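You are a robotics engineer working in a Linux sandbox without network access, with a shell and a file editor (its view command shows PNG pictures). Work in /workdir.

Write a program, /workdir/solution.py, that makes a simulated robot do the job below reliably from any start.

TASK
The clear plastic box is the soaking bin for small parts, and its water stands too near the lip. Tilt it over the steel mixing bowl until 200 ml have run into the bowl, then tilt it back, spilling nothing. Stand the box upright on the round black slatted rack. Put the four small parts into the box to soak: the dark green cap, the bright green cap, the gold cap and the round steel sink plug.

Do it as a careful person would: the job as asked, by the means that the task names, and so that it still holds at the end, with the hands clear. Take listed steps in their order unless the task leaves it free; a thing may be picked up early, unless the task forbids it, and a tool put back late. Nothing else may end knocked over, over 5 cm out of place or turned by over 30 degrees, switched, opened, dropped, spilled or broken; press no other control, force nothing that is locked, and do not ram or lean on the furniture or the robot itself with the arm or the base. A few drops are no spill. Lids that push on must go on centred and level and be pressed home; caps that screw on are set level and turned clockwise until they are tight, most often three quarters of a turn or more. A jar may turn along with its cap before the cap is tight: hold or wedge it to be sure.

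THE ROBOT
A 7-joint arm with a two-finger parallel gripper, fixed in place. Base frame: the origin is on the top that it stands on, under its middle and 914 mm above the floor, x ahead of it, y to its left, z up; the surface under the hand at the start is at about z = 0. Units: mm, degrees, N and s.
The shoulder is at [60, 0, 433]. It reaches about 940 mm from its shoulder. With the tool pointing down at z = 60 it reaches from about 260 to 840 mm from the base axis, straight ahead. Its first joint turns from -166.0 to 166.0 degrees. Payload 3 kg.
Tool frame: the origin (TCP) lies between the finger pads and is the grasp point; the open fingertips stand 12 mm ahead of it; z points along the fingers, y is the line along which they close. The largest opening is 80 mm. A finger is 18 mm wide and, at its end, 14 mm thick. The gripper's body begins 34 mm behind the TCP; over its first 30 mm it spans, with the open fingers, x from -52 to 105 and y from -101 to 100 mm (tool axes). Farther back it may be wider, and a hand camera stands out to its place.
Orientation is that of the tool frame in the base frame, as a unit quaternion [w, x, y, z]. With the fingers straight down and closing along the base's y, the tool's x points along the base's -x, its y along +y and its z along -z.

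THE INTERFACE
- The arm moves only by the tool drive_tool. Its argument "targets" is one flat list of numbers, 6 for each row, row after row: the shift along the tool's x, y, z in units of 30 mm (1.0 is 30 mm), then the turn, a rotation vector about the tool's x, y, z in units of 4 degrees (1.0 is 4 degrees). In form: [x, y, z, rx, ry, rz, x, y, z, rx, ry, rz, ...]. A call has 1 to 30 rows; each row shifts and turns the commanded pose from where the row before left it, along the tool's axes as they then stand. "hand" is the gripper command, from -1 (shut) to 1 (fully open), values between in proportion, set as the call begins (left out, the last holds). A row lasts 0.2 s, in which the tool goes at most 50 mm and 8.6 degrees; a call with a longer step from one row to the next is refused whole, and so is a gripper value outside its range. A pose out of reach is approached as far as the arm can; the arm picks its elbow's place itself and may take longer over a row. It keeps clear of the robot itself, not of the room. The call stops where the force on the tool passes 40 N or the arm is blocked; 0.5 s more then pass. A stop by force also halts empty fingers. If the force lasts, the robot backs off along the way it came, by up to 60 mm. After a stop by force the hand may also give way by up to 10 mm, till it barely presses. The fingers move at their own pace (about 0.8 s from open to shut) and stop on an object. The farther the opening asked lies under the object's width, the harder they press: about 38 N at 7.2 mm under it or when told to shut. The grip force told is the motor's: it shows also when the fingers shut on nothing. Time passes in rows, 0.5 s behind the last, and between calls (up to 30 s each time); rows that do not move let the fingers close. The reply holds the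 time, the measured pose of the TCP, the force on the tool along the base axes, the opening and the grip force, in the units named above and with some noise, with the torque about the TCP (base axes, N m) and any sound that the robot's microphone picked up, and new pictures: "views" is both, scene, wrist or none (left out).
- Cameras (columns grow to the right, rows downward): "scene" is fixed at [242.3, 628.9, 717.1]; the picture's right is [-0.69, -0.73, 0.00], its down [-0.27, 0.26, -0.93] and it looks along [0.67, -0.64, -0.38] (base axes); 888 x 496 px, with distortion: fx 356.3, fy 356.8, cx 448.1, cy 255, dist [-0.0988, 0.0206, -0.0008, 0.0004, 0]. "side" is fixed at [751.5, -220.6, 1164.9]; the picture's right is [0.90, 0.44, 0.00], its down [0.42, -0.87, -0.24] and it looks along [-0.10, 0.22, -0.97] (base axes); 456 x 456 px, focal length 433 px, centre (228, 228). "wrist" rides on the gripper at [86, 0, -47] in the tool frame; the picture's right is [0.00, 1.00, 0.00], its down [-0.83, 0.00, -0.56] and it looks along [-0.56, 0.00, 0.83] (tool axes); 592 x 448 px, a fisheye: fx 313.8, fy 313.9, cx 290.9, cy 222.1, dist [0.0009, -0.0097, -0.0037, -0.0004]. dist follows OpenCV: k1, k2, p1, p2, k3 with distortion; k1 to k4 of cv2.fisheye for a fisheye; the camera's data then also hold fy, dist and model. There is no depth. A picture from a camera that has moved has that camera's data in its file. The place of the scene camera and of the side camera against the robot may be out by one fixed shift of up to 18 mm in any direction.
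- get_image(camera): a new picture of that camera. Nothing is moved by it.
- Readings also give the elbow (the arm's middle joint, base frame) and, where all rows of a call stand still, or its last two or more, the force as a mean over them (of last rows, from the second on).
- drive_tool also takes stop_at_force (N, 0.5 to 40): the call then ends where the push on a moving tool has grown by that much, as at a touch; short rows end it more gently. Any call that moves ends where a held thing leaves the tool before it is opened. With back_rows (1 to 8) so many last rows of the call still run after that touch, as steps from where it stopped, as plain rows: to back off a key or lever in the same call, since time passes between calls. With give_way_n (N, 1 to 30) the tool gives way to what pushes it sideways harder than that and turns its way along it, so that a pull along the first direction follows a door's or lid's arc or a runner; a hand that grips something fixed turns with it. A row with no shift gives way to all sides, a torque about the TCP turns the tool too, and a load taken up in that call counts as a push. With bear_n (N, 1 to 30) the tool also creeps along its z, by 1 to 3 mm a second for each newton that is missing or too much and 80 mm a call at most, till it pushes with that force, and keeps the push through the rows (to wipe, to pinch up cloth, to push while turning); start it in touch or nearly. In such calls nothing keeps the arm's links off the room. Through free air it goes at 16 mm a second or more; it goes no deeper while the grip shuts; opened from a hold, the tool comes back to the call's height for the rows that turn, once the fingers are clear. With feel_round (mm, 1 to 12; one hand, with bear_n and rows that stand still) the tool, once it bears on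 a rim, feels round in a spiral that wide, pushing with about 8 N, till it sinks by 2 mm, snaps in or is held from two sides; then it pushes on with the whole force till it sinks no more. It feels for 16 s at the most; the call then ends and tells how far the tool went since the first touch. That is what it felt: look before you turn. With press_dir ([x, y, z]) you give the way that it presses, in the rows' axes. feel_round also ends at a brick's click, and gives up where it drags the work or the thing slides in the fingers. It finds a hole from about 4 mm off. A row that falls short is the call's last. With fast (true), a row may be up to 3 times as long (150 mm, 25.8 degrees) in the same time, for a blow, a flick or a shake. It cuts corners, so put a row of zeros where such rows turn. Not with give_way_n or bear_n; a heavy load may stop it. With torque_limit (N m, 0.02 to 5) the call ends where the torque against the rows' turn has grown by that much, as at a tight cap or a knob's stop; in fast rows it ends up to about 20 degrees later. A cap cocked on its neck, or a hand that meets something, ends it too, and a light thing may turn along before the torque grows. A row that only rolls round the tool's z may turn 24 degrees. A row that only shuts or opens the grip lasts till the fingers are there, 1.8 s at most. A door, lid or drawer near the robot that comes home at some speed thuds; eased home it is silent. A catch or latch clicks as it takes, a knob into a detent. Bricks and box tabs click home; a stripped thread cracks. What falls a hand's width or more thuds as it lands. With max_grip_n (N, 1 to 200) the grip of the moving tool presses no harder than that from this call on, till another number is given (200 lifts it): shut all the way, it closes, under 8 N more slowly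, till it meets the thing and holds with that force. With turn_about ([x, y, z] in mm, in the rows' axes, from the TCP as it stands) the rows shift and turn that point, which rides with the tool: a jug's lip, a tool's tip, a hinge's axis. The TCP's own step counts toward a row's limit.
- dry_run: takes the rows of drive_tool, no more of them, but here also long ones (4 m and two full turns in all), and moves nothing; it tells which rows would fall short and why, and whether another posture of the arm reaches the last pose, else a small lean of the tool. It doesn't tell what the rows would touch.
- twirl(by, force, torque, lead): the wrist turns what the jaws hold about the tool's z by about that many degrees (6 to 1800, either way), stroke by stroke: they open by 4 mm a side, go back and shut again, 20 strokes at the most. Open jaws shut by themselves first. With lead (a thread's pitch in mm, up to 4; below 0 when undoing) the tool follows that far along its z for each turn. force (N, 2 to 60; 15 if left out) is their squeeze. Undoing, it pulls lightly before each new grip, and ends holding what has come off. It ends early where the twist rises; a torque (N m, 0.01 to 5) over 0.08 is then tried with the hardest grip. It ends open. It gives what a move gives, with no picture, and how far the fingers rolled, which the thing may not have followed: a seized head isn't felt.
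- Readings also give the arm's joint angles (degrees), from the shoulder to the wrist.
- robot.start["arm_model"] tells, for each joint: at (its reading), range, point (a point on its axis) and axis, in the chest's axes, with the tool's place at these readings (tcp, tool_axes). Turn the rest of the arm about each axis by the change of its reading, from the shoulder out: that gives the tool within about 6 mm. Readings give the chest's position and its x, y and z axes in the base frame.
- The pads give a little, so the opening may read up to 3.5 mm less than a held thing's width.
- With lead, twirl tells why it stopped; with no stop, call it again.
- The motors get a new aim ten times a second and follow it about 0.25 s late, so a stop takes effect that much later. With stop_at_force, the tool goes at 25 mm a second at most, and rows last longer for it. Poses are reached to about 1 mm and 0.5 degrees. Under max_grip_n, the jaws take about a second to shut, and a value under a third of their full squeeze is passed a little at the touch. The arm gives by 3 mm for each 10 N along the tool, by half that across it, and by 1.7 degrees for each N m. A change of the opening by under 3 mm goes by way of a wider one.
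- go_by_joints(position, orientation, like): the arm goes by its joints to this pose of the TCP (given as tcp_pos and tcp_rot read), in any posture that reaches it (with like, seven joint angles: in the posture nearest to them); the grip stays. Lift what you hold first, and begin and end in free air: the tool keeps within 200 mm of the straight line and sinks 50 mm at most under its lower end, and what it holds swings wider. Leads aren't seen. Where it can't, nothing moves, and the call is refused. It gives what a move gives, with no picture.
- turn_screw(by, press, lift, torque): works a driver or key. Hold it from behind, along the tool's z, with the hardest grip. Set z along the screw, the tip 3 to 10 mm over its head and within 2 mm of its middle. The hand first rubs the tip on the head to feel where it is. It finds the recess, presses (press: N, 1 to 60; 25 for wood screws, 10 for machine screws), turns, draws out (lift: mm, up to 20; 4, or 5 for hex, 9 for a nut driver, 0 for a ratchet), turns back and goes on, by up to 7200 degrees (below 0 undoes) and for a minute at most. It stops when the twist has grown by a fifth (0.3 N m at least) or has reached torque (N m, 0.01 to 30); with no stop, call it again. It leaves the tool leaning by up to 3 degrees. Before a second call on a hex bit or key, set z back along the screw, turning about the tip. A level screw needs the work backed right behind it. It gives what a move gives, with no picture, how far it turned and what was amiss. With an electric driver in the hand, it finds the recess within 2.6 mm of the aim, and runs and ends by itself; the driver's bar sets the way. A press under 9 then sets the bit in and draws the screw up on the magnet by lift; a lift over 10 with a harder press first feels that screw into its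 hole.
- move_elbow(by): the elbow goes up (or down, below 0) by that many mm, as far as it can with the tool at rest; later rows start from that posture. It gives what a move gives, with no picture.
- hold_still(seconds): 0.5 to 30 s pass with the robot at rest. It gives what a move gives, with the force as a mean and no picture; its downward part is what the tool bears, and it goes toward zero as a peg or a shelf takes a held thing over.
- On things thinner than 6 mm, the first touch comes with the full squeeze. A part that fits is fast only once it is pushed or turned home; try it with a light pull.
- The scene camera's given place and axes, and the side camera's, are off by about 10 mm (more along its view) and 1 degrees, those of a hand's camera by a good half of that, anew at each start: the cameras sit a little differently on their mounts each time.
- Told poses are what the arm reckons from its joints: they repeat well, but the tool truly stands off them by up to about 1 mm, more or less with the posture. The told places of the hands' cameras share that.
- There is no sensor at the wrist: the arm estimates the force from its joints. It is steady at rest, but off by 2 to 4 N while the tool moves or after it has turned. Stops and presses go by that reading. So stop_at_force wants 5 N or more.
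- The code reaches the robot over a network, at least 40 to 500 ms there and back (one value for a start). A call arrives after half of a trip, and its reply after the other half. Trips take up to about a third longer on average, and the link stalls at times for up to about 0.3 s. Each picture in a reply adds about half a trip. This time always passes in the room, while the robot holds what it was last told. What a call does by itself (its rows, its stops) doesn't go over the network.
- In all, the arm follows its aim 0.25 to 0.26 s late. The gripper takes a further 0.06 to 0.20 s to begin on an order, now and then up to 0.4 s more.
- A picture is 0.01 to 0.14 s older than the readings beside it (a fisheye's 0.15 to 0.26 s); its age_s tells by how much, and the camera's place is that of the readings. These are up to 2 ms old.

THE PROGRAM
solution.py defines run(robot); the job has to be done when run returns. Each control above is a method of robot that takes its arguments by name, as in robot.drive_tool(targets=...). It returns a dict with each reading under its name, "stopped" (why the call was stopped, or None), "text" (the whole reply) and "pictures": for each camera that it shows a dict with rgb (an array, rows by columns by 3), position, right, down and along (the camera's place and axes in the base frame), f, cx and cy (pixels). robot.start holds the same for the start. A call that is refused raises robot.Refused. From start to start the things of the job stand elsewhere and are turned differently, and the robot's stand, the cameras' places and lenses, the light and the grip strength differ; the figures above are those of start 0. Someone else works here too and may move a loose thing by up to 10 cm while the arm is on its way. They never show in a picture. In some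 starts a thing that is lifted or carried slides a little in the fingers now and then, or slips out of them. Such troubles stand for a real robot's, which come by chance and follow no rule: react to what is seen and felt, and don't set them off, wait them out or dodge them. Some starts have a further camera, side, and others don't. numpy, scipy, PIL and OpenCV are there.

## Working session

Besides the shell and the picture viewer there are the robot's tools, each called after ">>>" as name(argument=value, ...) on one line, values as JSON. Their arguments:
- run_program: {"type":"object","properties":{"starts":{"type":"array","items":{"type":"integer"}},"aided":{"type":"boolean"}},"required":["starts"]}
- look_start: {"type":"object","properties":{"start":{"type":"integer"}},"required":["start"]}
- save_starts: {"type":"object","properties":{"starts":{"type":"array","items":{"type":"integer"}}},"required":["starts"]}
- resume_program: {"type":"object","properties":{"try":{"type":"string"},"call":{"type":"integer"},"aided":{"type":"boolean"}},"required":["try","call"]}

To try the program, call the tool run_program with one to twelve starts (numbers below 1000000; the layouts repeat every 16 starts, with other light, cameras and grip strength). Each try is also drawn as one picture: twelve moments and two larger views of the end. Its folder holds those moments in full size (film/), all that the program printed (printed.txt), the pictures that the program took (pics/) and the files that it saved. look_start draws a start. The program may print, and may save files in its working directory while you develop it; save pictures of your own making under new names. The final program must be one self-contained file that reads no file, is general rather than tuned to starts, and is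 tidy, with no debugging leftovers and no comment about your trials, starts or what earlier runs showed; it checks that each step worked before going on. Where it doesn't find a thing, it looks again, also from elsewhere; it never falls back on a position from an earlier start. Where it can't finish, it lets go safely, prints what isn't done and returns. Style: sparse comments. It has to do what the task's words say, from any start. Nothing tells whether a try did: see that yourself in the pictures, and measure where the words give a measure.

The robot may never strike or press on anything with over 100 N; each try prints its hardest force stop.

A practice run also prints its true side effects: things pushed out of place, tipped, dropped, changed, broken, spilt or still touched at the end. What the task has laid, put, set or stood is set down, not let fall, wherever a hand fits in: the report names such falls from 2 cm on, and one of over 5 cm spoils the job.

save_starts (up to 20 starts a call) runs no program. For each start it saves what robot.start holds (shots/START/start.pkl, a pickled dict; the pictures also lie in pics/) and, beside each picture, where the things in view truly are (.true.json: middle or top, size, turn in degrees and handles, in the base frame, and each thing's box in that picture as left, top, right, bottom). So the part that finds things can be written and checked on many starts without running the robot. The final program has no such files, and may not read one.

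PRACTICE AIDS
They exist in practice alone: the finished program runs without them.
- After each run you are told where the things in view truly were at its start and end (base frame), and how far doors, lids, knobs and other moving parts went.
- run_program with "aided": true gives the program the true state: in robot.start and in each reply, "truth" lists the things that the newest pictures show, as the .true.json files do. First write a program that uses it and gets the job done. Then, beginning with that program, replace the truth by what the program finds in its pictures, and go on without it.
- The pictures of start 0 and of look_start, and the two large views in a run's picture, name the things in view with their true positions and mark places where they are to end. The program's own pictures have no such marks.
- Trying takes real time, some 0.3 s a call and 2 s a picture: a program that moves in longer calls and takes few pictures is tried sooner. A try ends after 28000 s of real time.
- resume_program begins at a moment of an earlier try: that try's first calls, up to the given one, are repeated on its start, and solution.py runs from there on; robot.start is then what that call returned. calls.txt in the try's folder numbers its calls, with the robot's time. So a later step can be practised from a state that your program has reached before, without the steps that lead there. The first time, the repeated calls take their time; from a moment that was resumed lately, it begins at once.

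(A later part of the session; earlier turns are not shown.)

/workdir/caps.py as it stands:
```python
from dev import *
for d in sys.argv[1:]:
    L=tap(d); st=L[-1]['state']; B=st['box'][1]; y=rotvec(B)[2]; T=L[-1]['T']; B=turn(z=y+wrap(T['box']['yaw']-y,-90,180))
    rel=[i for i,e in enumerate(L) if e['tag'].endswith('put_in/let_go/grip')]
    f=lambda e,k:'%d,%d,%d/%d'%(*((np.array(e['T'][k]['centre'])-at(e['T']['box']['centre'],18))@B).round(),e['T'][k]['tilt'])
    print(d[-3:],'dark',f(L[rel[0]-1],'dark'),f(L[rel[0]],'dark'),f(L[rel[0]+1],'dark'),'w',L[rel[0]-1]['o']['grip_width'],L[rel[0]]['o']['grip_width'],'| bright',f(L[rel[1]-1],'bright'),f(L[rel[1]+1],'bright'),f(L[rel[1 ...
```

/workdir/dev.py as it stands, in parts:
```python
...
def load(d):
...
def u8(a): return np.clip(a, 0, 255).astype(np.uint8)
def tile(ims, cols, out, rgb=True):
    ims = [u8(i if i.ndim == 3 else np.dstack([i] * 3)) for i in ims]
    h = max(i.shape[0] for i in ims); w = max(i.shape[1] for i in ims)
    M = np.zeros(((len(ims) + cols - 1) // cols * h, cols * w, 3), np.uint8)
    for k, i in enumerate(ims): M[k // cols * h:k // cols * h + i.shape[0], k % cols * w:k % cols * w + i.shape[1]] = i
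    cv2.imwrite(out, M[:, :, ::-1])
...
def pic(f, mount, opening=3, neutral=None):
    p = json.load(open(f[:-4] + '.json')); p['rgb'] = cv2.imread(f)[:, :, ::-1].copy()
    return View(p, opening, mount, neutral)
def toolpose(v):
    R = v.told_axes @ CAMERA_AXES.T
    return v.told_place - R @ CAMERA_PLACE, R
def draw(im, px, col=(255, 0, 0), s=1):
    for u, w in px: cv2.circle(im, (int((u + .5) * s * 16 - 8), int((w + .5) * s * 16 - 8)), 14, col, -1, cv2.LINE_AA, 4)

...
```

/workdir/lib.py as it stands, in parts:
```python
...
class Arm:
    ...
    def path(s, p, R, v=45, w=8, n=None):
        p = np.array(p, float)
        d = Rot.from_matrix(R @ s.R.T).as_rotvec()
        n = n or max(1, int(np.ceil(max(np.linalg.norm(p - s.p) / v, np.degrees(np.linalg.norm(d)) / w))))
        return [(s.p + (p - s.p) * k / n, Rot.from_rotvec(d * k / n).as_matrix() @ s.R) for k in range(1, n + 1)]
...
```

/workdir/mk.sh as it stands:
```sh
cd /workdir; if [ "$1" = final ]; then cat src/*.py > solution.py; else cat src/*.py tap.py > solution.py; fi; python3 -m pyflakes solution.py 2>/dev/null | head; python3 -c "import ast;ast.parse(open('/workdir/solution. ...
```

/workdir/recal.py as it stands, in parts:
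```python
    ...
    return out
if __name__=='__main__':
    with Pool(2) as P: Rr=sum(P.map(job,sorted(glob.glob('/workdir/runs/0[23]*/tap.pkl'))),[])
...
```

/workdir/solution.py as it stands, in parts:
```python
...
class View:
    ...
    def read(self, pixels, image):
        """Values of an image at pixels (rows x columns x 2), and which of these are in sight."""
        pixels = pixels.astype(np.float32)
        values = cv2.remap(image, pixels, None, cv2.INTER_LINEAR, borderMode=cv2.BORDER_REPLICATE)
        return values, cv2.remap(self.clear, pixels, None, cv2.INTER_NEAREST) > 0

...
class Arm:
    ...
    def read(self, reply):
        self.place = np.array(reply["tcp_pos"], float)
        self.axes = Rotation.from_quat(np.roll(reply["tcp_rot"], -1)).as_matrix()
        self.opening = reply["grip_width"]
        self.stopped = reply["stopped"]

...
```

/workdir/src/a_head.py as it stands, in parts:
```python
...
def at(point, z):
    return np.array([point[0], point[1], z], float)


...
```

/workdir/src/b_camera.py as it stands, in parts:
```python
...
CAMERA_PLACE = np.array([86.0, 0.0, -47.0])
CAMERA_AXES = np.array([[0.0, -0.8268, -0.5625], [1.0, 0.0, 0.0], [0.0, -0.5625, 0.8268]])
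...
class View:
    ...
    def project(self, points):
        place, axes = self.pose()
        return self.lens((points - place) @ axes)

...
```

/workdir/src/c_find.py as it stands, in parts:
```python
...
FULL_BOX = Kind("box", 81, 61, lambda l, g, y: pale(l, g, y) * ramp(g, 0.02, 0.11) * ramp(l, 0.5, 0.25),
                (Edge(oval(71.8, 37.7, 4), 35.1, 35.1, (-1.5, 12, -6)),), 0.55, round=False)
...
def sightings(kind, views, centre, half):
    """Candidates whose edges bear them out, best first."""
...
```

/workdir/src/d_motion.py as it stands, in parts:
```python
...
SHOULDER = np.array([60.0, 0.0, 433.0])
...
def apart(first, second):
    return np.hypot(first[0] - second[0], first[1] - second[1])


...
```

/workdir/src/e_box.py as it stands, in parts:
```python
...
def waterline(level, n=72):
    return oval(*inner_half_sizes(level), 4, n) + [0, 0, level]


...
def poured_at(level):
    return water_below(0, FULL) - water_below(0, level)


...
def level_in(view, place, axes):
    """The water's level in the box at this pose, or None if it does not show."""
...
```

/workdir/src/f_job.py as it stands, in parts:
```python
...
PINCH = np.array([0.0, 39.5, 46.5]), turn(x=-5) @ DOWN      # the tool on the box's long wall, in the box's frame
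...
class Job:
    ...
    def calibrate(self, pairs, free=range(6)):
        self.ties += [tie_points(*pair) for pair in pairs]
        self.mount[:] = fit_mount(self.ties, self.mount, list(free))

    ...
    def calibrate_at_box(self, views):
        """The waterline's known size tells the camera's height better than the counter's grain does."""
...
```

>>> run_program(starts=[233,235,236,237,238,239], aided=true)

```text
start 233: the program ran to its end; ended at 397 s after 134 calls; force stops 0; side effects: none; picture: runs/033_start233/film.png
truly, at the start (base frame, mm): food box middle [573.0, -130.0, 30.0], turned -10.0 degrees; steel mixing bowl middle [947.0, 4.0, 63.0], turned 154.0 degrees; trivet middle [266.0, -29.0, 9.0], turned 178.0 degrees; green bottle cap middle [720.0, 0.0, 8.0], turned 180.0 degrees; plug middle [700.0, 96.0, 14.0], turned -171.0 degrees; lid middle [500.0, 10.0, 10.0], turned 180.0 degrees; lid middle [400.0, 20.0, 9.0], turned 180.0 degrees
truly, at the end (base frame, mm): food box middle [283.0, -24.0, 48.0], turned -83.0 degrees; steel mixing bowl middle [947.0, 4.0, 63.0], turned 154.0 degrees; trivet middle [266.0, -29.0, 9.0], turned 178.0 degrees; green bottle cap middle [280.0, 21.0, 30.0], turned 10.0 degrees; plug middle [287.0, -52.0, 36.0], turned 173.0 degrees; lid middle [298.0, -2.0, 32.0], turned 157.0 degrees; lid middle [264.0, -2.0, 38.0], turned 178.0 degrees; white enamel bowl middle [125.0, -265.0, 39.0], turned 180.0 degrees; lemon middle [-60.0, -240.0, 29.0], turned -150.0 degrees

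start 235: the program ran to its end; ended at 334 s after 133 calls; force stops 0; side effects: none; picture: runs/033_start235/film.png
truly, at the start (base frame, mm): food box middle [609.0, 374.0, 30.0], turned -36.0 degrees; steel mixing bowl middle [702.0, 626.0, 63.0], turned -125.0 degrees; trivet middle [409.0, 193.0, 9.0], turned -29.0 degrees; green bottle cap middle [509.0, 509.0, 8.0], turned -135.0 degrees; plug middle [377.0, 457.0, 14.0], turned -111.0 degrees; lid middle [346.0, 361.0, 10.0], turned -135.0 degrees; lid middle [269.0, 297.0, 9.0], turned -135.0 degrees
truly, at the end (base frame, mm): food box middle [403.0, 194.0, 48.0], turned -166.0 degrees; steel mixing bowl middle [702.0, 626.0, 63.0], turned -125.0 degrees; trivet middle [409.0, 193.0, 9.0], turned -29.0 degrees; green bottle cap middle [357.0, 184.0, 30.0], turned -83.0 degrees; plug middle [429.0, 200.0, 45.0], turned -92.0 degrees; lid middle [378.0, 205.0, 32.0], turned -53.0 degrees; lid middle [386.0, 172.0, 31.0], turned -8.0 degrees; white enamel bowl middle [276.0, -99.0, 39.0], turned -135.0 degrees; butcher block board middle [746.0, 18.0, 19.0], turned -135.0 degrees; kataifi pastry strip middle [787.0, -51.0, 126.0]; kataifi pastry strip middle [785.0, -48.0, 114.0]

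start 236: the program ran to its end; ended at 322 s after 133 calls; force stops 0; side effects: none; picture: runs/033_start236/film.png
truly, at the start (base frame, mm): food box middle [503.0, 331.0, 30.0], turned 122.0 degrees; steel mixing bowl middle [691.0, 621.0, 63.0], turned -71.0 degrees; trivet middle [327.0, 144.0, 9.0], turned 63.0 degrees; green bottle cap middle [509.0, 509.0, 8.0], turned -135.0 degrees; plug middle [410.0, 513.0, 14.0], turned -153.0 degrees; lid middle [346.0, 361.0, 10.0], turned -135.0 degrees; lid middle [269.0, 297.0, 9.0], turned -135.0 degrees
truly, at the end (base frame, mm): food box middle [326.0, 143.0, 48.0], turned 43.0 degrees; steel mixing bowl middle [691.0, 621.0, 63.0], turned -71.0 degrees; trivet middle [327.0, 144.0, 9.0], turned 63.0 degrees; green bottle cap middle [294.0, 113.0, 30.0], turned -40.0 degrees; plug middle [348.0, 163.0, 41.0], turned -109.0 degrees; lid middle [300.0, 142.0, 32.0], turned -84.0 degrees; lid middle [324.0, 117.0, 31.0], turned 34.0 degrees; white enamel bowl middle [276.0, -99.0, 39.0], turned -135.0 degrees

start 237: the program ran to its end; ended at 344 s after 137 calls; force stops 0; side effects: none; picture: runs/033_start237/film.png
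truly, at the start (base frame, mm): food box middle [572.0, 326.0, 30.0], turned -150.0 degrees; steel mixing bowl middle [638.0, 669.0, 63.0], turned 129.0 degrees; trivet middle [308.0, 130.0, 9.0], turned 37.0 degrees; green bottle cap middle [474.0, 474.0, 8.0], turned -135.0 degrees; plug middle [338.0, 458.0, 14.0], turned 171.0 degrees; lid middle [311.0, 325.0, 10.0], turned -135.0 degrees; lid middle [233.0, 262.0, 9.0], turned -135.0 degrees
truly, at the end (base frame, mm): food box middle [310.0, 128.0, 48.0], turned -16.0 degrees; steel mixing bowl middle [638.0, 669.0, 63.0], turned 129.0 degrees; trivet middle [308.0, 130.0, 9.0], turned 37.0 degrees; green bottle cap middle [349.0, 119.0, 30.0], turned -122.0 degrees; plug middle [282.0, 136.0, 36.0], turned 154.0 degrees; lid middle [323.0, 106.0, 32.0], turned -143.0 degrees; lid middle [337.0, 138.0, 39.0], turned 54.0 degrees; white enamel bowl middle [240.0, -134.0, 39.0], turned -135.0 degrees

start 238: the program ran to its end; ended at 366 s after 134 calls; force stops 0; side effects: none; picture: runs/033_start238/film.png
truly, at the start (base frame, mm): food box middle [538.0, 366.0, 30.0], turned -47.0 degrees; steel mixing bowl middle [735.0, 604.0, 63.0], turned 129.0 degrees; trivet middle [296.0, 113.0, 9.0], turned 41.0 degrees; green bottle cap middle [474.0, 474.0, 8.0], turned -135.0 degrees; plug middle [436.0, 214.0, 14.0], turned 171.0 degrees; lid middle [311.0, 325.0, 10.0], turned -135.0 degrees; lid middle [233.0, 262.0, 9.0], turned -135.0 degrees
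truly, at the end (base frame, mm): food box middle [296.0, 110.0, 48.0], turned -3.0 degrees; steel mixing bowl middle [735.0, 604.0, 63.0], turned 129.0 degrees; trivet middle [296.0, 113.0, 9.0], turned 41.0 degrees; green bottle cap middle [342.0, 104.0, 30.0], turned -110.0 degrees; plug middle [267.0, 112.0, 36.0], turned 66.0 degrees; lid middle [313.0, 92.0, 32.0], turned -131.0 degrees; lid middle [321.0, 123.0, 31.0], turned 60.0 degrees; white enamel bowl middle [240.0, -134.0, 39.0], turned -135.0 degrees; lemon middle [92.0, -247.0, 29.0], turned -105.0 degrees

start 239: the program ran to its end; ended at 355 s after 137 calls; force stops 0; side effects: none; picture: runs/033_start239/film.png
truly, at the start (base frame, mm): food box middle [571.0, -130.0, 30.0], turned -88.0 degrees; steel mixing bowl middle [870.0, -105.0, 63.0], turned -70.0 degrees; trivet middle [342.0, -112.0, 9.0], turned 178.0 degrees; green bottle cap middle [620.0, 0.0, 8.0], turned 180.0 degrees; plug middle [588.0, 89.0, 14.0], turned 41.0 degrees; lid middle [400.0, 10.0, 10.0], turned 180.0 degrees; lid middle [300.0, 20.0, 9.0], turned 180.0 degrees
truly, at the end (base frame, mm): food box middle [337.0, -110.0, 48.0], turned 173.0 degrees; steel mixing bowl middle [870.0, -105.0, 63.0], turned -70.0 degrees; trivet middle [342.0, -112.0, 9.0], turned 178.0 degrees; green bottle cap middle [295.0, -103.0, 30.0], turned 178.0 degrees; plug middle [366.0, -114.0, 41.0], turned 84.0 degrees; lid middle [321.0, -91.0, 32.0], turned 6.0 degrees; lid middle [317.0, -123.0, 31.0], turned -16.0 degrees; white enamel bowl middle [25.0, -265.0, 39.0], turned 180.0 degrees
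```

```bash
cd /workdir; python3 ana.py q runs/033_*; python3 caps.py runs/033_*
```

```text
== s/033_start233 calls 135
  42 _rack/travel/move/go box SLID [ 3. -2. -1.] [358, -83, 197]->[284, -30, 166] tilt 8
  43 er_over_rack/move/go box SLID [-3. -1.  2.] [284, -30, 166]->[285, -33, 84] tilt 1
  63 in/meet/travel/swing dark SLID [-2. -2. -1.] [719, 1, 159]->[288, -5, 165] tilt 23
  108 soak/put_in/feel/go dark SLID [  6. -13.   0.] [284, 2, 30]->[280, 18, 30] tilt 0; bright SLID [  5. -23.   1.] [265, -10, 39]->[264, -4, 38] tilt 36
  109 k/put_in/let_go/grip box moved [284, -27, 48]->[283, -24, 48] tilt 0
  z [35, 44, 34, 34] box-rack [17.  5.] err [3. 1. 0.] 0 [([-45, 3, 12], 0), ([-24, -16, 20], 35), ([-20, 18, 14], 0), ([28, 1, 18], 0)]
== s/033_start235 calls 134
  87 soak/put_in/feel/go dark SLID [ -7. -16.  -1.] [378, 187, 30]->[368, 188, 30] tilt 0
  107 soak/put_in/feel/go dark SLID [  5. -23.  -0.] [368, 188, 30]->[362, 186, 30] tilt 0
  108 k/put_in/let_go/grip box moved [406, 194, 48]->[403, 194, 48] tilt 0
  126 soak/put_in/feel/go STOP z=64 15: the force on the tool chan
  z [34, 33, 34, 47] box-rack [-6.  1.] err [-1.  0.  0.] 1 [([-47, 1, 12], 0), ([-22, -17, 13], 0), ([-22, 17, 14], 0), ([27, 0, 27], 18)]
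== s/033_start236 calls 134
  87 soak/put_in/feel/go dark SLID [-4. -9.  1.] [308, 126, 30]->[296, 116, 30] tilt 0
  z [33, 34, 34, 34] box-rack [-1. -1.] err [-0. -1.  0.] 0 [([-44, 0, 12], 0), ([-19, -18, 13], 0), ([-20, 17, 14], 0), ([30, 0, 23], 0)]
== s/033_start237 calls 138
  109 soak/put_in/feel/go dark SLID [-9. 16. -0.] [333, 121, 30]->[348, 121, 30] tilt 0; bright SLID [-6. 24. -0.] [328, 140, 39]->[335, 140, 39] tilt 38
  110 k/put_in/let_go/grip box moved [308, 130, 48]->[311, 129, 48] tilt 0
  z [34, 41, 33, 33] box-rack [ 2. -2.] err [1. 0. 0.] 0 [([-40, -2, 12], 0), ([-23, -17, 21], 38), ([-19, 18, 14], 0), ([29, 0, 18], 0)]
== s/033_start238 calls 135
  88 soak/put_in/feel/go dark SLID [ 2. 14.  0.] [324, 106, 30]->[336, 107, 30] tilt 1
  109 k/put_in/let_go/grip box moved [293, 113, 48]->[296, 111, 48] tilt 0
  127 soak/put_in/feel/go STOP z=66 15: the force on the tool chan
  z [34, 34, 34, 48] box-rack [ 0. -3.] err [ 1. -0.  0.] -1 [([-46, 4, 12], 0), ([-24, -14, 13], 0), ([-18, 17, 14], 0), ([29, 0, 18], 0)]
== s/033_start239 calls 137
  88 soak/put_in/feel/go dark SLID [ -6. -13.  -0.] [310, -109, 30]->[298, -105, 30] tilt 0
  z [34, 34, 34, 34] box-rack [-5.  2.] err [-1.  1.  0.] -1 [([-43, 2, 12], 0), ([-18, -15, 13], 0), ([-18, 17, 14], 0), ([29, 0, 23], 1)]
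233 dark -29,4,24/7 -29,4,12/0 -29,4,12/0 w 24.1 29.1 | bright -18,-16,33/12 -19,-17,21/38 -29,4,12/0 | gold -21,17,22/0 -20,18,14/0
235 dark -30,0,22/0 -30,0,12/0 -30,0,12/0 w 23.9 29.0 | bright -21,-17,21/1 -20,-17,13/0 -39,4,12/0 | gold -20,17,23/0 -19,16,14/0
236 dark -29,0,21/0 -27,-1,12/0 -27,-1,12/0 w 24.2 29.2 | bright -19,-16,22/0 -19,-18,13/0 -44,0,12/0 | gold -21,17,23/0 -20,17,14/0
237 dark -28,0,22/0 -24,0,12/0 -24,0,12/0 w 23.7 28.6 | bright -19,-19,29/10 -16,-15,21/41 -27,2,12/0 | gold -20,17,23/0 -18,18,14/0
238 dark -28,2,23/0 -29,4,12/0 -29,4,12/0 w 24.1 29.0 | bright -20,-16,23/1 -23,-12,13/0 -46,6,12/0 | gold -19,18,22/0 -18,18,14/0
239 dark -29,-1,22/0 -30,-3,12/0 -30,-3,12/0 w 23.9 28.9 | bright -19,-15,22/1 -18,-14,13/0 -42,1,12/0 | gold -18,18,21/1 -18,17,14/0
```

View /workdir/runs/033_start237/film.png

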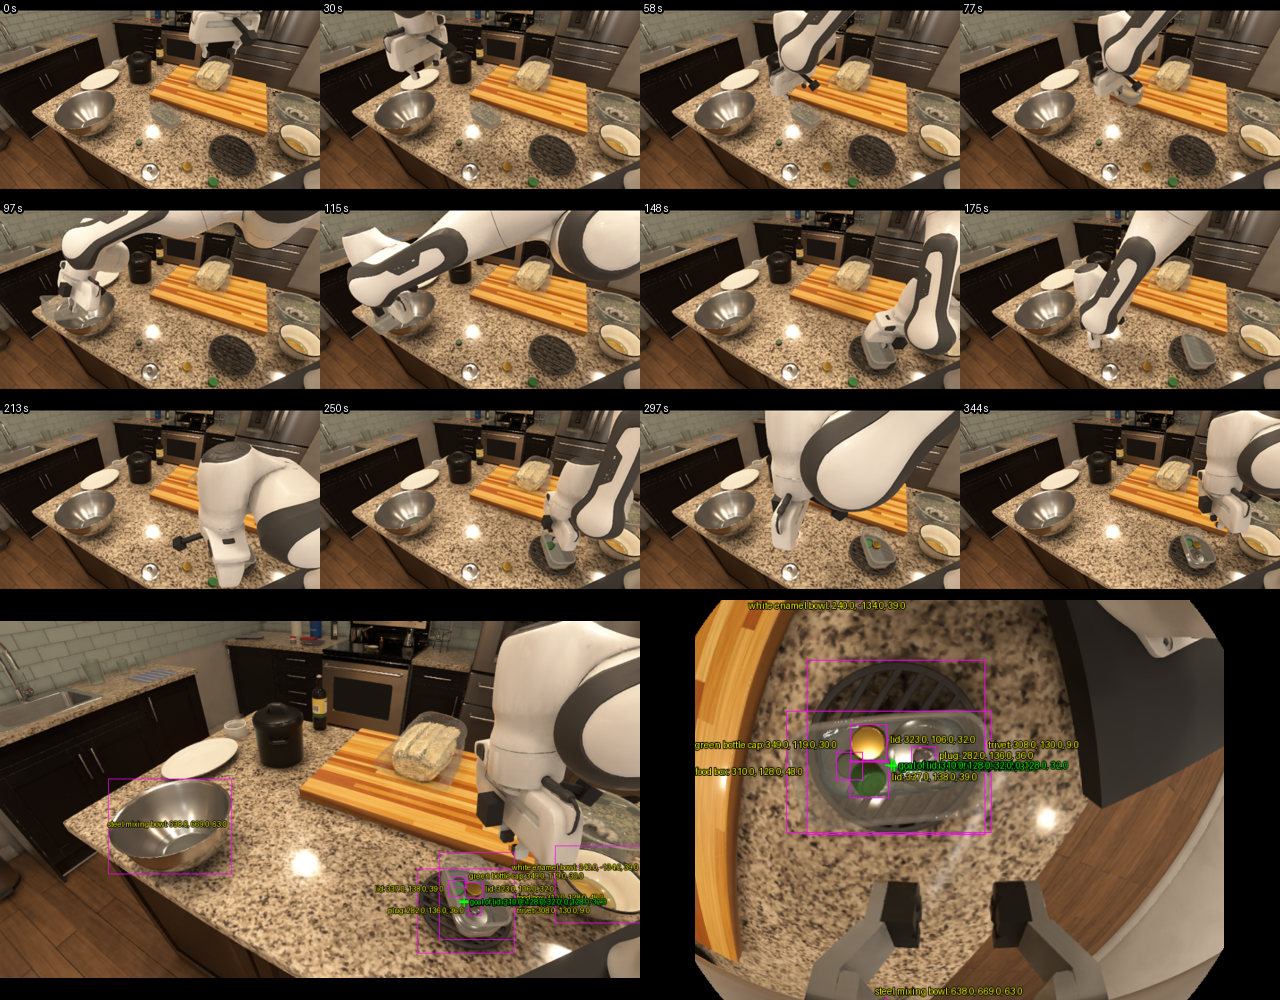

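```bash
cd /workdir && sh mk.sh final; awk 'length>120' solution.py; wc -l solution.py; grep -n -i -E "truth|pickle|open\(|tap|debug|start [0-9]|trial|run [0-9]" solution.py; python3 - <<'E'
import ast,re,collections
src=open('/workdir/solution.py').read(); t=ast.parse(src)
names=[n.name for n in ast.walk(t) if isinstance(n,(ast.FunctionDef,ast.ClassDef))]+[x.id for n in t.body if isinstance(n,ast.Assign) for tt in n.targets for x in ast.walk(tt) if isinstance(x,ast.Name)]
names+=[a.asname or a.name for n in t.body if isinstance(n,(ast.Import,ast.ImportFrom)) for a in n.names]
print([n for n in set(names) if len(re.findall(r'\b'+n+r'\b',src))<2])
print(len(re.findall(r'#',src)),'comments')
E
grep -n "#" solution.py; sed -n '/def close_in/,/def obstacles/p' solution.py
```

```text
1087 solution.py
346:        trials = start + np.array(list(itertools.product(*steps)))
347:        scores = score(trials, gap)
348:        start = trials[np.argmax(scores)]
[]
28 comments
14:# ---------------------------------------------------------------- geometry
47:# ---------------------------------------------------------------- wrist camera
191:# ---------------------------------------------------------------- finding things
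261:# How the parts show against the water; of the plug only the knob stands out.
366:        # The shaded side of the bright cap looks like the dark cap.
372:# ---------------------------------------------------------------- moving
376:YAW_RANGE = (-110.0, 200.0)     # of the hand against its bearing
377:SPAN = 712.0                    # from shoulder to wrist
378:FARTHEST = 830.0                # from shoulder to a thing on the counter
379:FOLDED = (172.0, -29.0)         # elbow and wrist
533:# ---------------------------------------------------------------- keeping clear
557:# ---------------------------------------------------------------- the box and its water
561:FULL = 35.1                     # the water's level at first
608:# ---------------------------------------------------------------- the job
611:TRAVEL = 175.0                  # height of the TCP between things
612:CARRY = 150.0                   # height of the box's foot on its way
613:PINCH = np.array([0.0, 39.5, 46.5]), turn(x=-5) @ DOWN      # the tool on the box's long wall, in the box's frame
614:DEEPEST = 34                    # height of the TCP in the box at which the fingers clear a cap
615:WALL = 1.0, 4.5                 # openings at which the fingers hold that wall
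616:WORKSPACE = np.array([550.0, 100.0, 0.0]), 650.0            # middle and half width
628:# The hand is too wide for the box's ends, so the larger caps push the first one there.
662:        self.home = None        # the tool's pose where it took what it holds
664:    # ---- moving
697:    # ---- looking
798:        trusted = attempt > 2       # by then it has been found from several sides
849:    # ---- the box
951:    # ---- the parts
1046:    # ---- all in order
    def close_in(self, kind, pose, opening, distances, attempt):
        """Brings the open fingers round a thing, looking again on the way. Tells whether they got there."""
        trusted = attempt > 2       # by then it has been found from several sides
        place, axes = pose()
        self.travel(at(place - 160 * axes[:, 2], place[2] + 160), axes)
        for distance in distances:
            if not (self.arm.feel(place - distance * axes[:, 2], axes, force=15, hand=opening / 40 - 1)
                    and (self.confirm(kind) or trusted)):
                break
            place, axes = pose()
        else:
            if self.arm.feel(place, axes, force=10):
                return True
        self.move(place - 140 * axes[:, 2], axes, speed=25)
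        return False

    def get_bearings(self):
        start = View(self.arm.robot.start["pictures"]["wrist"], self.arm.opening, self.mount)
        views = self.survey() + self.survey([0], 330, 400)
        self.neutral = np.median([view.neutral for view in views], axis=0)
        self.calibrate([(start, view) for view in views] + list(zip(views, views[1:])))
        for kind in (FULL_BOX, BOWL, RACK, *PARTS):
            for found in self.sought(kind, [start] + views, *WORKSPACE)[:1]:
                self.seen[kind] = found
        for kind in BOWL, RACK, FULL_BOX:
            self.find(kind)
        self.calibrate_at_box(views)

    def calibrate_at_box(self, views):
        """The waterline's known size tells the camera's height better than the counter's grain does."""
        place = self.seen[FULL_BOX].place
        close = [self.look_at(place, 190, side) for side in (0, 1)]
        nearest = min(views, key=lambda view: apart(view.told_place, place))
        self.calibrate([close, (close[0], nearest), (close[1], nearest)])
        sights = [refine(FULL_BOX, [view], found, rise=8)
                  for view in close for found in candidates(FULL_BOX, [view], place, 170, count=2)]
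        if rises := [sight.place[2] for sight in sights if sight.score > 0.65]:
            self.mount[2] += np.mean(rises)
            self.calibrate([], free=(0, 1, 3, 4, 5))
        self.spot(FULL_BOX, close, place, 170)

    def obstacles(self, but=(), box=None):
```

```bash
cd /workdir && sed -i 's/\btrials\b/poses/g' src/c_find.py && sed -n '/^def search/,/^def refine/p' src/c_find.py && sh mk.sh final
```

```text
def search(score, start, spans):
    """The best of ever finer grids round the start, and its score."""
    for ticks, shrink, gap in (11, 1, 3.0), (7, 0.3, 2.0), (5, 0.08, 1.5), (5, 0.025, 1.5):
        steps = [np.linspace(-span, span, ticks) * shrink if span else [0] for span in spans]
        poses = start + np.array(list(itertools.product(*steps)))
        scores = score(poses, gap)
        start = poses[np.argmax(scores)]
    return start, scores.max()


def refine(kind, views, guess, rise=0):
```

>>> run_program(starts=[304,305,306,307,308,309,310,311])

```text
start 304: the program ran to its end; ended at 319 s after 133 calls; force stops 0; side effects: none; picture: runs/034_start304/film.png
truly, at the start (base frame, mm): food box middle [666.0, -204.0, 30.0], turned 171.0 degrees; steel mixing bowl middle [967.0, -53.0, 63.0], turned -94.0 degrees; trivet middle [360.0, -136.0, 9.0], turned 15.0 degrees; green bottle cap middle [720.0, 0.0, 8.0], turned 180.0 degrees; plug middle [614.0, -22.0, 14.0], turned 32.0 degrees; lid middle [500.0, 10.0, 10.0], turned 180.0 degrees; lid middle [400.0, 20.0, 9.0], turned 180.0 degrees
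truly, at the end (base frame, mm): food box middle [352.0, -138.0, 48.0], turned -159.0 degrees; steel mixing bowl middle [967.0, -53.0, 63.0], turned -94.0 degrees; trivet middle [360.0, -136.0, 9.0], turned 15.0 degrees; green bottle cap middle [314.0, -154.0, 30.0], turned 97.0 degrees; plug middle [378.0, -128.0, 41.0], turned -68.0 degrees; lid middle [329.0, -129.0, 32.0], turned -161.0 degrees; lid middle [342.0, -161.0, 31.0], turned -176.0 degrees; white enamel bowl middle [125.0, -265.0, 39.0], turned 180.0 degrees

start 305: the program ran to its end; ended at 328 s after 136 calls; force stops 0; side effects: none; picture: runs/034_start305/film.png
truly, at the start (base frame, mm): food box middle [488.0, 259.0, 30.0], turned -49.0 degrees; steel mixing bowl middle [735.0, 576.0, 63.0], turned -128.0 degrees; trivet middle [341.0, 119.0, 9.0], turned -145.0 degrees; green bottle cap middle [474.0, 474.0, 8.0], turned -135.0 degrees; plug middle [544.0, 422.0, 14.0], turned -153.0 degrees; lid middle [311.0, 325.0, 10.0], turned -135.0 degrees; lid middle [233.0, 262.0, 9.0], turned -135.0 degrees
truly, at the end (base frame, mm): food box middle [336.0, 117.0, 48.0], turned -142.0 degrees; steel mixing bowl middle [735.0, 576.0, 63.0], turned -128.0 degrees; trivet middle [341.0, 119.0, 9.0], turned -145.0 degrees; green bottle cap middle [299.0, 92.0, 30.0], turned -133.0 degrees; plug middle [359.0, 134.0, 36.0], turned -95.0 degrees; lid middle [310.0, 119.0, 32.0], turned -76.0 degrees; lid middle [328.0, 92.0, 31.0], turned 145.0 degrees; white enamel bowl middle [240.0, -134.0, 39.0], turned -135.0 degrees; butcher block board middle [711.0, -18.0, 19.0], turned -135.0 degrees

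start 306: the program ran to its end; ended at 332 s after 134 calls; force stops 0; side effects: none; picture: runs/034_start306/film.png
truly, at the start (base frame, mm): food box middle [537.0, 324.0, 30.0], turned 20.0 degrees; steel mixing bowl middle [665.0, 644.0, 63.0], turned -14.0 degrees; trivet middle [320.0, 160.0, 9.0], turned 39.0 degrees; green bottle cap middle [509.0, 509.0, 8.0], turned -135.0 degrees; plug middle [304.0, 453.0, 14.0], turned 46.0 degrees; lid middle [346.0, 361.0, 10.0], turned -135.0 degrees; lid middle [269.0, 297.0, 9.0], turned -135.0 degrees
truly, at the end (base frame, mm): food box middle [315.0, 159.0, 48.0], turned 32.0 degrees; steel mixing bowl middle [665.0, 644.0, 63.0], turned -14.0 degrees; trivet middle [320.0, 160.0, 9.0], turned 39.0 degrees; green bottle cap middle [278.0, 135.0, 30.0], turned 114.0 degrees; plug middle [338.0, 173.0, 44.0], turned 78.0 degrees; lid middle [288.0, 162.0, 32.0], turned -114.0 degrees; lid middle [307.0, 133.0, 31.0], turned 41.0 degrees; white enamel bowl middle [276.0, -99.0, 39.0], turned -135.0 degrees

start 307: the program ran to its end; ended at 348 s after 137 calls; force stops 0; side effects: none; picture: runs/034_start307/film.png
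truly, at the start (base frame, mm): food box middle [551.0, 289.0, 30.0], turned 25.0 degrees; steel mixing bowl middle [639.0, 624.0, 63.0], turned 45.0 degrees; trivet middle [347.0, 149.0, 9.0], turned 37.0 degrees; green bottle cap middle [509.0, 509.0, 8.0], turned -135.0 degrees; plug middle [357.0, 466.0, 14.0], turned 78.0 degrees; lid middle [346.0, 361.0, 10.0], turned -135.0 degrees; lid middle [269.0, 297.0, 9.0], turned -135.0 degrees
truly, at the end (base frame, mm): food box middle [345.0, 150.0, 48.0], turned 58.0 degrees; steel mixing bowl middle [639.0, 624.0, 63.0], turned 45.0 degrees; trivet middle [347.0, 149.0, 9.0], turned 36.0 degrees; green bottle cap middle [317.0, 113.0, 30.0], turned 143.0 degrees; plug middle [360.0, 175.0, 39.0], turned 154.0 degrees; lid middle [319.0, 142.0, 32.0], turned -38.0 degrees; lid middle [350.0, 126.0, 31.0], turned -131.0 degrees; white enamel bowl middle [276.0, -99.0, 39.0], turned -135.0 degrees

start 308: the program ran to its end; ended at 322 s after 134 calls; force stops 0; side effects: none; picture: runs/034_start308/film.png
truly, at the start (base frame, mm): food box middle [607.0, -184.0, 30.0], turned -98.0 degrees; steel mixing bowl middle [878.0, -116.0, 63.0], turned -89.0 degrees; trivet middle [356.0, -157.0, 9.0], turned -89.0 degrees; green bottle cap middle [620.0, 0.0, 8.0], turned 180.0 degrees; plug middle [362.0, 101.0, 14.0], turned -12.0 degrees; lid middle [400.0, 10.0, 10.0], turned 180.0 degrees; lid middle [300.0, 20.0, 9.0], turned 180.0 degrees
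truly, at the end (base frame, mm): food box middle [352.0, -154.0, 48.0], turned -161.0 degrees; steel mixing bowl middle [878.0, -116.0, 63.0], turned -89.0 degrees; trivet middle [356.0, -157.0, 9.0], turned -89.0 degrees; green bottle cap middle [313.0, -169.0, 30.0], turned 84.0 degrees; plug middle [381.0, -144.0, 41.0], turned -133.0 degrees; lid middle [330.0, -145.0, 32.0], turned -178.0 degrees; lid middle [341.0, -176.0, 31.0], turned 89.0 degrees; white enamel bowl middle [25.0, -265.0, 39.0], turned 180.0 degrees; butcher block board middle [440.0, -515.0, 19.0], turned 180.0 degrees

start 309: the program ran to its end; ended at 364 s after 144 calls; force stops 0; side effects: none; picture: runs/034_start309/film.png
truly, at the start (base frame, mm): food box middle [731.0, -173.0, 30.0], turned 92.0 degrees; steel mixing bowl middle [972.0, -28.0, 63.0], turned -30.0 degrees; trivet middle [413.0, -112.0, 9.0], turned 180.0 degrees; green bottle cap middle [770.0, 0.0, 8.0], turned 180.0 degrees; plug middle [514.0, 95.0, 14.0], turned -33.0 degrees; lid middle [550.0, 10.0, 10.0], turned 180.0 degrees; lid middle [450.0, 20.0, 9.0], turned 180.0 degrees
truly, at the end (base frame, mm): food box middle [409.0, -113.0, 48.0], turned -3.0 degrees; steel mixing bowl middle [972.0, -28.0, 63.0], turned -30.0 degrees; trivet middle [413.0, -112.0, 9.0], turned 180.0 degrees; green bottle cap middle [367.0, -114.0, 30.0], turned -85.0 degrees; plug middle [440.0, -115.0, 36.0], turned 12.0 degrees; lid middle [391.0, -95.0, 32.0], turned 9.0 degrees; lid middle [391.0, -130.0, 31.0], turned -5.0 degrees; white enamel bowl middle [175.0, -265.0, 39.0], turned 180.0 degrees

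start 310: the program ran to its end; ended at 342 s after 134 calls; force stops 0; side effects: none; picture: runs/034_start310/film.png
truly, at the start (base frame, mm): food box middle [630.0, -128.0, 30.0], turned -48.0 degrees; steel mixing bowl middle [884.0, -95.0, 63.0], turned -5.0 degrees; trivet middle [310.0, -170.0, 9.0], turned 88.0 degrees; green bottle cap middle [620.0, 0.0, 8.0], turned 180.0 degrees; plug middle [484.0, 77.0, 14.0], turned 27.0 degrees; lid middle [400.0, 10.0, 10.0], turned 180.0 degrees; lid middle [300.0, 20.0, 9.0], turned 180.0 degrees
truly, at the end (base frame, mm): food box middle [308.0, -167.0, 48.0], turned 177.0 degrees; steel mixing bowl middle [884.0, -95.0, 63.0], turned -5.0 degrees; trivet middle [310.0, -170.0, 9.0], turned 88.0 degrees; green bottle cap middle [263.0, -162.0, 30.0], turned 51.0 degrees; plug middle [337.0, -170.0, 36.0], turned 73.0 degrees; lid middle [290.0, -151.0, 32.0], turned -130.0 degrees; lid middle [289.0, -184.0, 31.0], turned 83.0 degrees; white enamel bowl middle [25.0, -265.0, 39.0], turned 180.0 degrees; butcher block board middle [440.0, -515.0, 19.0], turned 180.0 degrees; kataifi pastry strip middle [420.0, -592.0, 126.0]; kataifi pastry strip middle [421.0, -589.0, 114.0]

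start 311: the program ran to its end; ended at 343 s after 138 calls; force stops 0; side effects: none; picture: runs/034_start311/film.png
truly, at the start (base frame, mm): food box middle [742.0, -203.0, 30.0], turned -180.0 degrees; steel mixing bowl middle [970.0, -100.0, 63.0], turned 180.0 degrees; trivet middle [266.0, -52.0, 9.0], turned -13.0 degrees; green bottle cap middle [770.0, 0.0, 8.0], turned 180.0 degrees; plug middle [606.0, 91.0, 14.0], turned -80.0 degrees; lid middle [550.0, 10.0, 10.0], turned 180.0 degrees; lid middle [450.0, 20.0, 9.0], turned 180.0 degrees; white enamel bowl middle [175.0, -265.0, 39.0], turned 180.0 degrees
truly, at the end (base frame, mm): food box middle [284.0, -54.0, 48.0], turned 77.0 degrees; steel mixing bowl middle [970.0, -100.0, 63.0], turned 180.0 degrees; trivet middle [266.0, -52.0, 9.0], turned -13.0 degrees; green bottle cap middle [297.0, -12.0, 30.0], turned -2.0 degrees; plug middle [278.0, -82.0, 40.0], turned 47.0 degrees; lid middle [304.0, -40.0, 32.0], turned 136.0 degrees; lid middle [270.0, -32.0, 31.0], turned 179.0 degrees; white enamel bowl middle [175.0, -265.0, 39.0], turned 180.0 degrees; lemon middle [-10.0, -240.0, 29.0], turned -150.0 degrees; peeled shrimp middle [125.0, -448.0, 13.0]
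```

```bash
cd /workdir; ls runs/034_start309 runs/034_start309/pics | head -30; sed -n '1,3p;24,45p' runs/034_start309/calls.txt | cut -c1-200; cat runs/034_start309/pics/$(ls runs/034_start309/pics | grep json | sed -n 5p) | head -c 700; cat runs/034_*/printed.txt
```

```text
runs/034_start309:
calls.txt
film
film.png
pics
printed.txt
solution.py

runs/034_start309/pics:
000_scene.json
000_scene.png
000_side.json
000_side.png
000_wrist.json
000_wrist.png
002_wrist.json
002_wrist.png
004_wrist.json
004_wrist.png
007_wrist.json
007_wrist.png
010_wrist.json
010_wrist.png
013_wrist.json
013_wrist.png
015_wrist.json
015_wrist.png
018_wrist.json
018_wrist.png
020_wrist.json
1 1.6 s go_by_joints
2 2.4 s drive_tool
3 4.9 s go_by_joints
24 59.0 s drive_tool
25 65.8 s go_by_joints
26 69.5 s drive_tool
27 70.3 s drive_tool
28 74.4 s drive_tool
29 75.2 s drive_tool
30 78.2 s drive_tool
31 80.2 s drive_tool
32 83.3 s drive_tool
33 85.7 s drive_tool
34 89.5 s drive_tool
35 90.3 s drive_tool
36 92.0 s drive_tool
37 95.2 s drive_tool
38 99.5 s drive_tool
39 103.8 s drive_tool
40 109.2 s drive_tool
41 115.8 s hold_still
42 121.6 s drive_tool
43 124.2 s hold_still
44 125.0 s drive_tool
45 129.6 s drive_tool
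{"position": [468.9, -1.3, 497.6], "right": [-0.0024, 1.0, -0.0002], "down": [0.9434, 0.0024, 0.3315], "along": [0.3315, 0.0006, -0.9435], "f": 313.8, "cx": 290.9, "cy": 222.1, "fy": 313.9, "dist": [0.0009, -0.0097, -0.0037, -0.0004], "model": "fisheye", "age_s": 0.256}
```

```bash
cd /workdir && cat > vol.py <<'E'
from dev import *
import json
class R: start=dict(tcp_pos=[0,0,0],tcp_rot=[0,0,1,0],grip_width=80,stopped=None)
def go(d):
    calls=[l.split() for l in open(d+'/calls.txt') if l.strip()]
    holds=[int(c[0]) for c in calls if c[3]=='hold_still']
    fs={int(os.path.basename(f)[:3]):f for f in sorted(glob.glob(d+'/pics/*_wrist.png'))}
    j=Job(R); ns=sorted(fs)
    V={n:pic(fs[n],j.mount,80) for n in ns if n<holds[0]}
    start=V[0]; views=[V[n] for n in ns[1:5]]
    j.neutral=np.median([v.neutral for v in views],axis=0)
    V={n:pic(fs[n],j.mount,80,j.neutral) for n in V}; start=V[0]; views=[V[n] for n in ns[1:5]]
    j.calibrate([(start,v) for v in views]+list(zip(views,views[1:])))
    close=[v for v in V.values() if abs(toolpose(v)[0][2]-190)<4][:2]
    j.seen[FULL_BOX]=sightings(FULL_BOX,close,at(toolpose(close[0])[0],0),170)[0]
    j.look_at=lambda p,z,side: close[side]; j.calibrate_at_box(views)
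    n=min(k for k in ns if k>holds[-1]); v=pic(fs[n],j.mount,3,j.neutral)
    p,A=toolpose(v); ax=A@PINCH[1].T; lv=level_in(v,p-ax@PINCH[0],ax)
    # second measure: the waterline's size on the rack, level and place fitted together
    im=u8(v.rgb).copy(); draw(im,v.project(p-ax@PINCH[0]+waterline(lv-.6,40)@ax.T))
    cv2.putText(im,d[-3:]+' %.0f ml'%poured_at(lv),(4,20),0,.7,(255,255,0),2)
    print(d[-3:],'pours',len(holds)//2,'level %.1f'%lv,'poured %.0f ml'%poured_at(lv),'calls',len(calls),flush=True)
    last=cv2.imread(fs[ns[-1]])[:,:,::-1]
    return cv2.resize(im,None,fx=.5,fy=.5,interpolation=cv2.INTER_AREA), cv2.resize(last[60:340,140:440],(296,276))
if __name__=='__main__':
    r=[go(d) for d in sys.argv[1:]]
    tile([np.vstack(x) for x in r],4 if len(r)<=8 else 6,'v/m.png')
E
python3 vol.py runs/034_*
```

```text
304 pours 1 level 35.8 poured -7 ml calls 133
305 pours 1 level 34.6 poured 5 ml calls 136
306 pours 1 level 36.2 poured -11 ml calls 134
307 pours 1 level 37.0 poured -19 ml calls 137
308 pours 1 level 35.4 poured -3 ml calls 134
309 pours 1 level 35.8 poured -7 ml calls 144
310 pours 1 level 36.8 poured -17 ml calls 134
311 pours 1 level 36.8 poured -17 ml calls 138
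```

View /workdir/v/m.png

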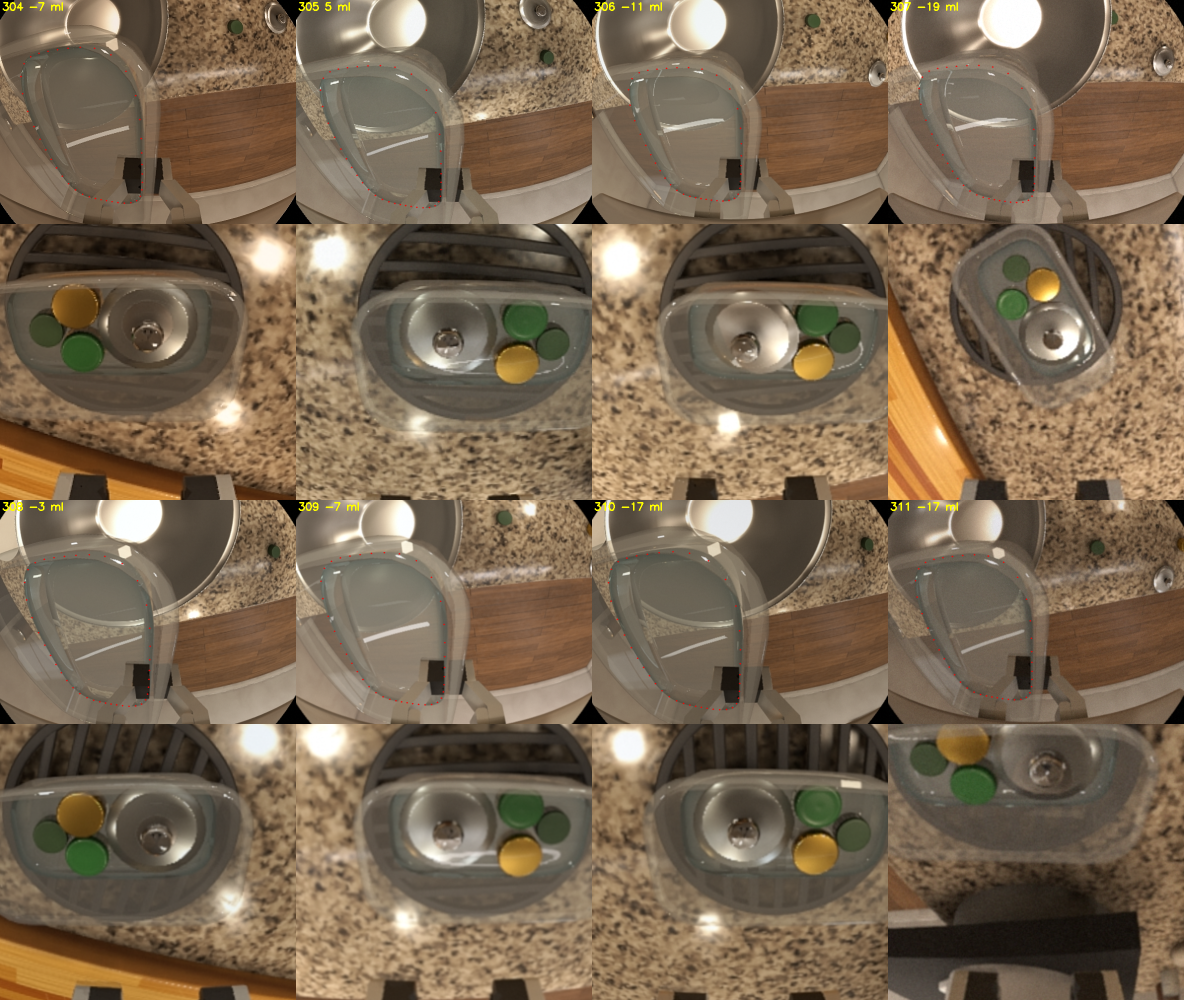

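```bash
cd /workdir && python3 - <<'E'
s=open('vol.py').read()
s=s.replace("n=min(k for k in ns if k>holds[-1]); v=","""def tp(k):
        p=json.load(open(fs[k][:-4]+'.json')); A=np.array([p['right'],p['down'],p['along']]).T@CAMERA_AXES.T; return np.array(p['position'])-A@CAMERA_PLACE
    n=max(k for k in ns if 180<tp(k)[2]<196 and apart(tp(k),SHOULDER)>660 and holds[0]<k<holds[-1]+25); v=""")
open('vol.py','w').write(s)
E
python3 vol.py runs/034_*
```

```text
304 pours 1 level 14.0 poured 202 ml calls 133
305 pours 1 level 12.6 poured 214 ml calls 136
306 pours 1 level 13.4 poured 207 ml calls 134
307 pours 1 level 14.2 poured 200 ml calls 137
308 pours 1 level 13.4 poured 207 ml calls 134
309 pours 1 level 13.4 poured 207 ml calls 144
310 pours 1 level 14.4 poured 198 ml calls 134
311 pours 1 level 14.8 poured 194 ml calls 138
```

View /workdir/v/m.png

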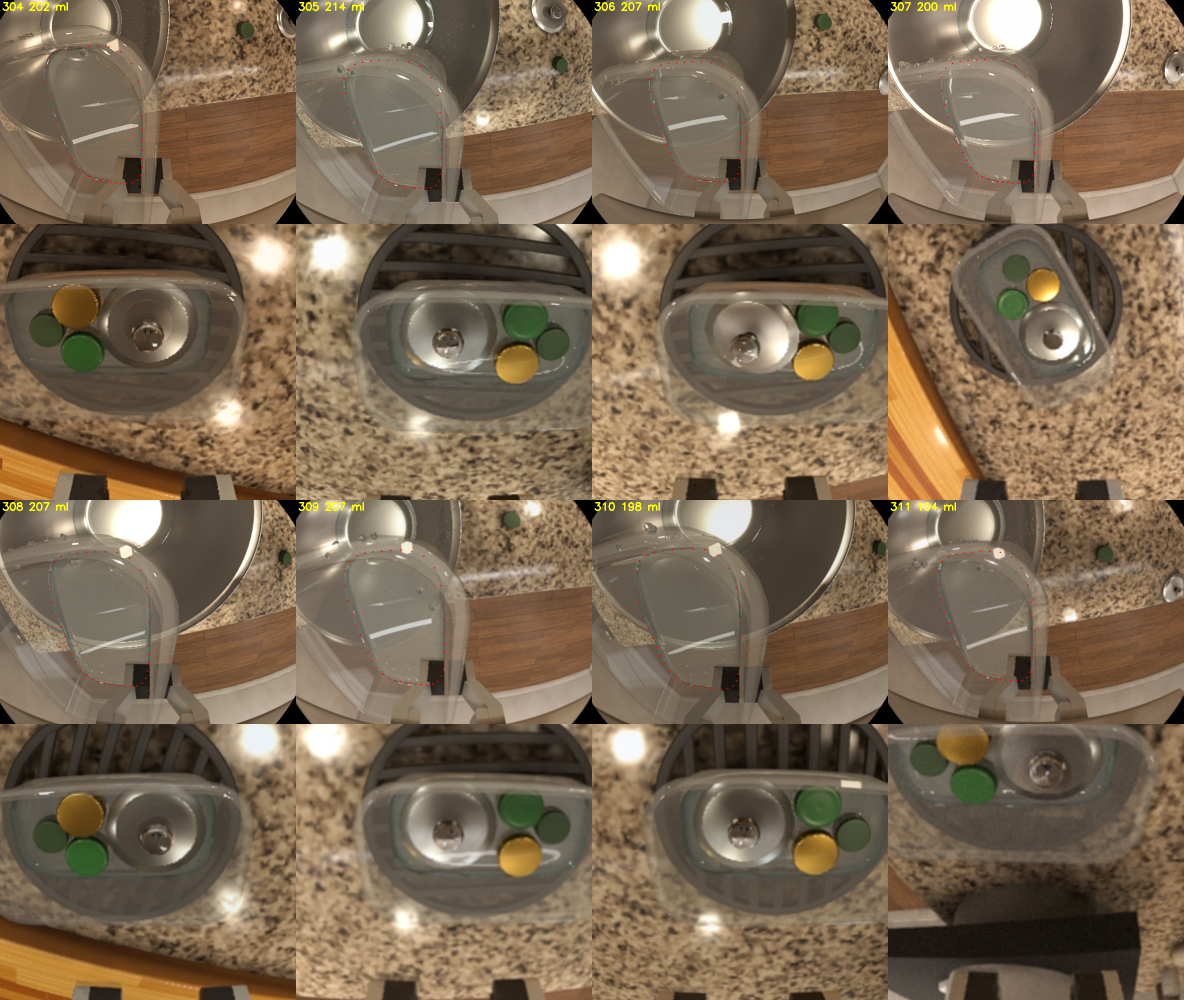

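```bash
cd /workdir && ls runs | awk -F_ '{print $1}' | uniq -c | tr '\n' ' '; echo; ls; for f in runs/00[0-9]_*/printed.txt runs/01[0-4]_*/printed.txt; do if grep -q -i -E "ml|tilt|level" $f; then echo "$f: $(grep -i -E 'ml|tilt|level' $f | head -3 | cut -c1-150 | tr '\n' '|')"; fi; done | head -30; cat mkres.py
```

```text
      1 002       1 003       1 004       8 005       8 006       1 007       1 008       1 009       8 010       1 011      12 012       1 013       1 014       1 015       1 016       1 017       1 018       3 019       1 020       4 021       8 022       1 023       1 024       9 025       1 026       1 027       1 028       1 029      12 030       6 031       6 032       6 033       8 034 
ana.py
boxlog.py
cam.py
caps.py
conf.pkl
conf.py
dev.py
e1.py
e2.py
e3.py
e4.py
e5.py
e6.py
ev.py
fault.py
green.py
kin.py
lib.py
mk.sh
mkres.py
mont.py
pics
probe.py
recal.py
runs
shots
slide.py
solution.py
src
src_bak032
start0
summ.py
t.py
tap.py
ties.py
ties2.py
v
vol.py
zfit.py
zfit2.py
runs/002_start0/printed.txt: <class 'list'> [{'name': 'food box', 'centre': [666.0, -204.0, 30.0], 'size': [162.0, 90.0, 61.0], 'yaw': 171.0, 'tilt': 0, 'foot_top_z': [0.0, 61.0]}|
runs/003_start4/printed.txt: [{'name': 'food box', 'centre': [607.0, -184.0, 32.0], 'size': [162.0, 90.0, 61.0], 'yaw': -98.0, 'tilt': 3, 'foot_top_z': [0.0, 65.0]}, {'name': 'ste|
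runs/008_start116/printed.txt: {'stopped': None, 'text': 'every row is in reach', 'every row is in reach': '', 'truth': [{'name': 'food box', 'centre': [898.0, -17.0, 171.0], 'size'|
# usage: mkres.py dir call home_call 'body'
from dev import *
d,n,h,body=sys.argv[1],int(sys.argv[2]),int(sys.argv[3]),sys.argv[4]
L=tap(d); st=L[n]['state']; p,R=tcp_of(L[h])
code=f'''
_names = {{k.name: k for k in (*PARTS, RACK, BOWL, FULL_BOX, RACKED_BOX)}}
def _body(self):
    self.mount[:] = {st['mount'].tolist()}; self.neutral = np.float32({st['neutral'].tolist()})
    self.seen = {{_names[k]: Sighting(np.array(v[0]), v[1], v[2]) for k, v in {({k:(v[0].tolist(),float(v[1]),float(v[2])) for k,v in st['seen'].items()})!r}.items()}}
    self.held = _names.get({st['held']!r}); self.home = np.array({p.tolist()}), np.array({R.tolist()})
    {body}
Job.run = _body
'''
open('solution.py','w').write(''.join(open(f).read() for f in sorted(glob.glob('src/*.py')))+open('tap.py').read()+code)
```

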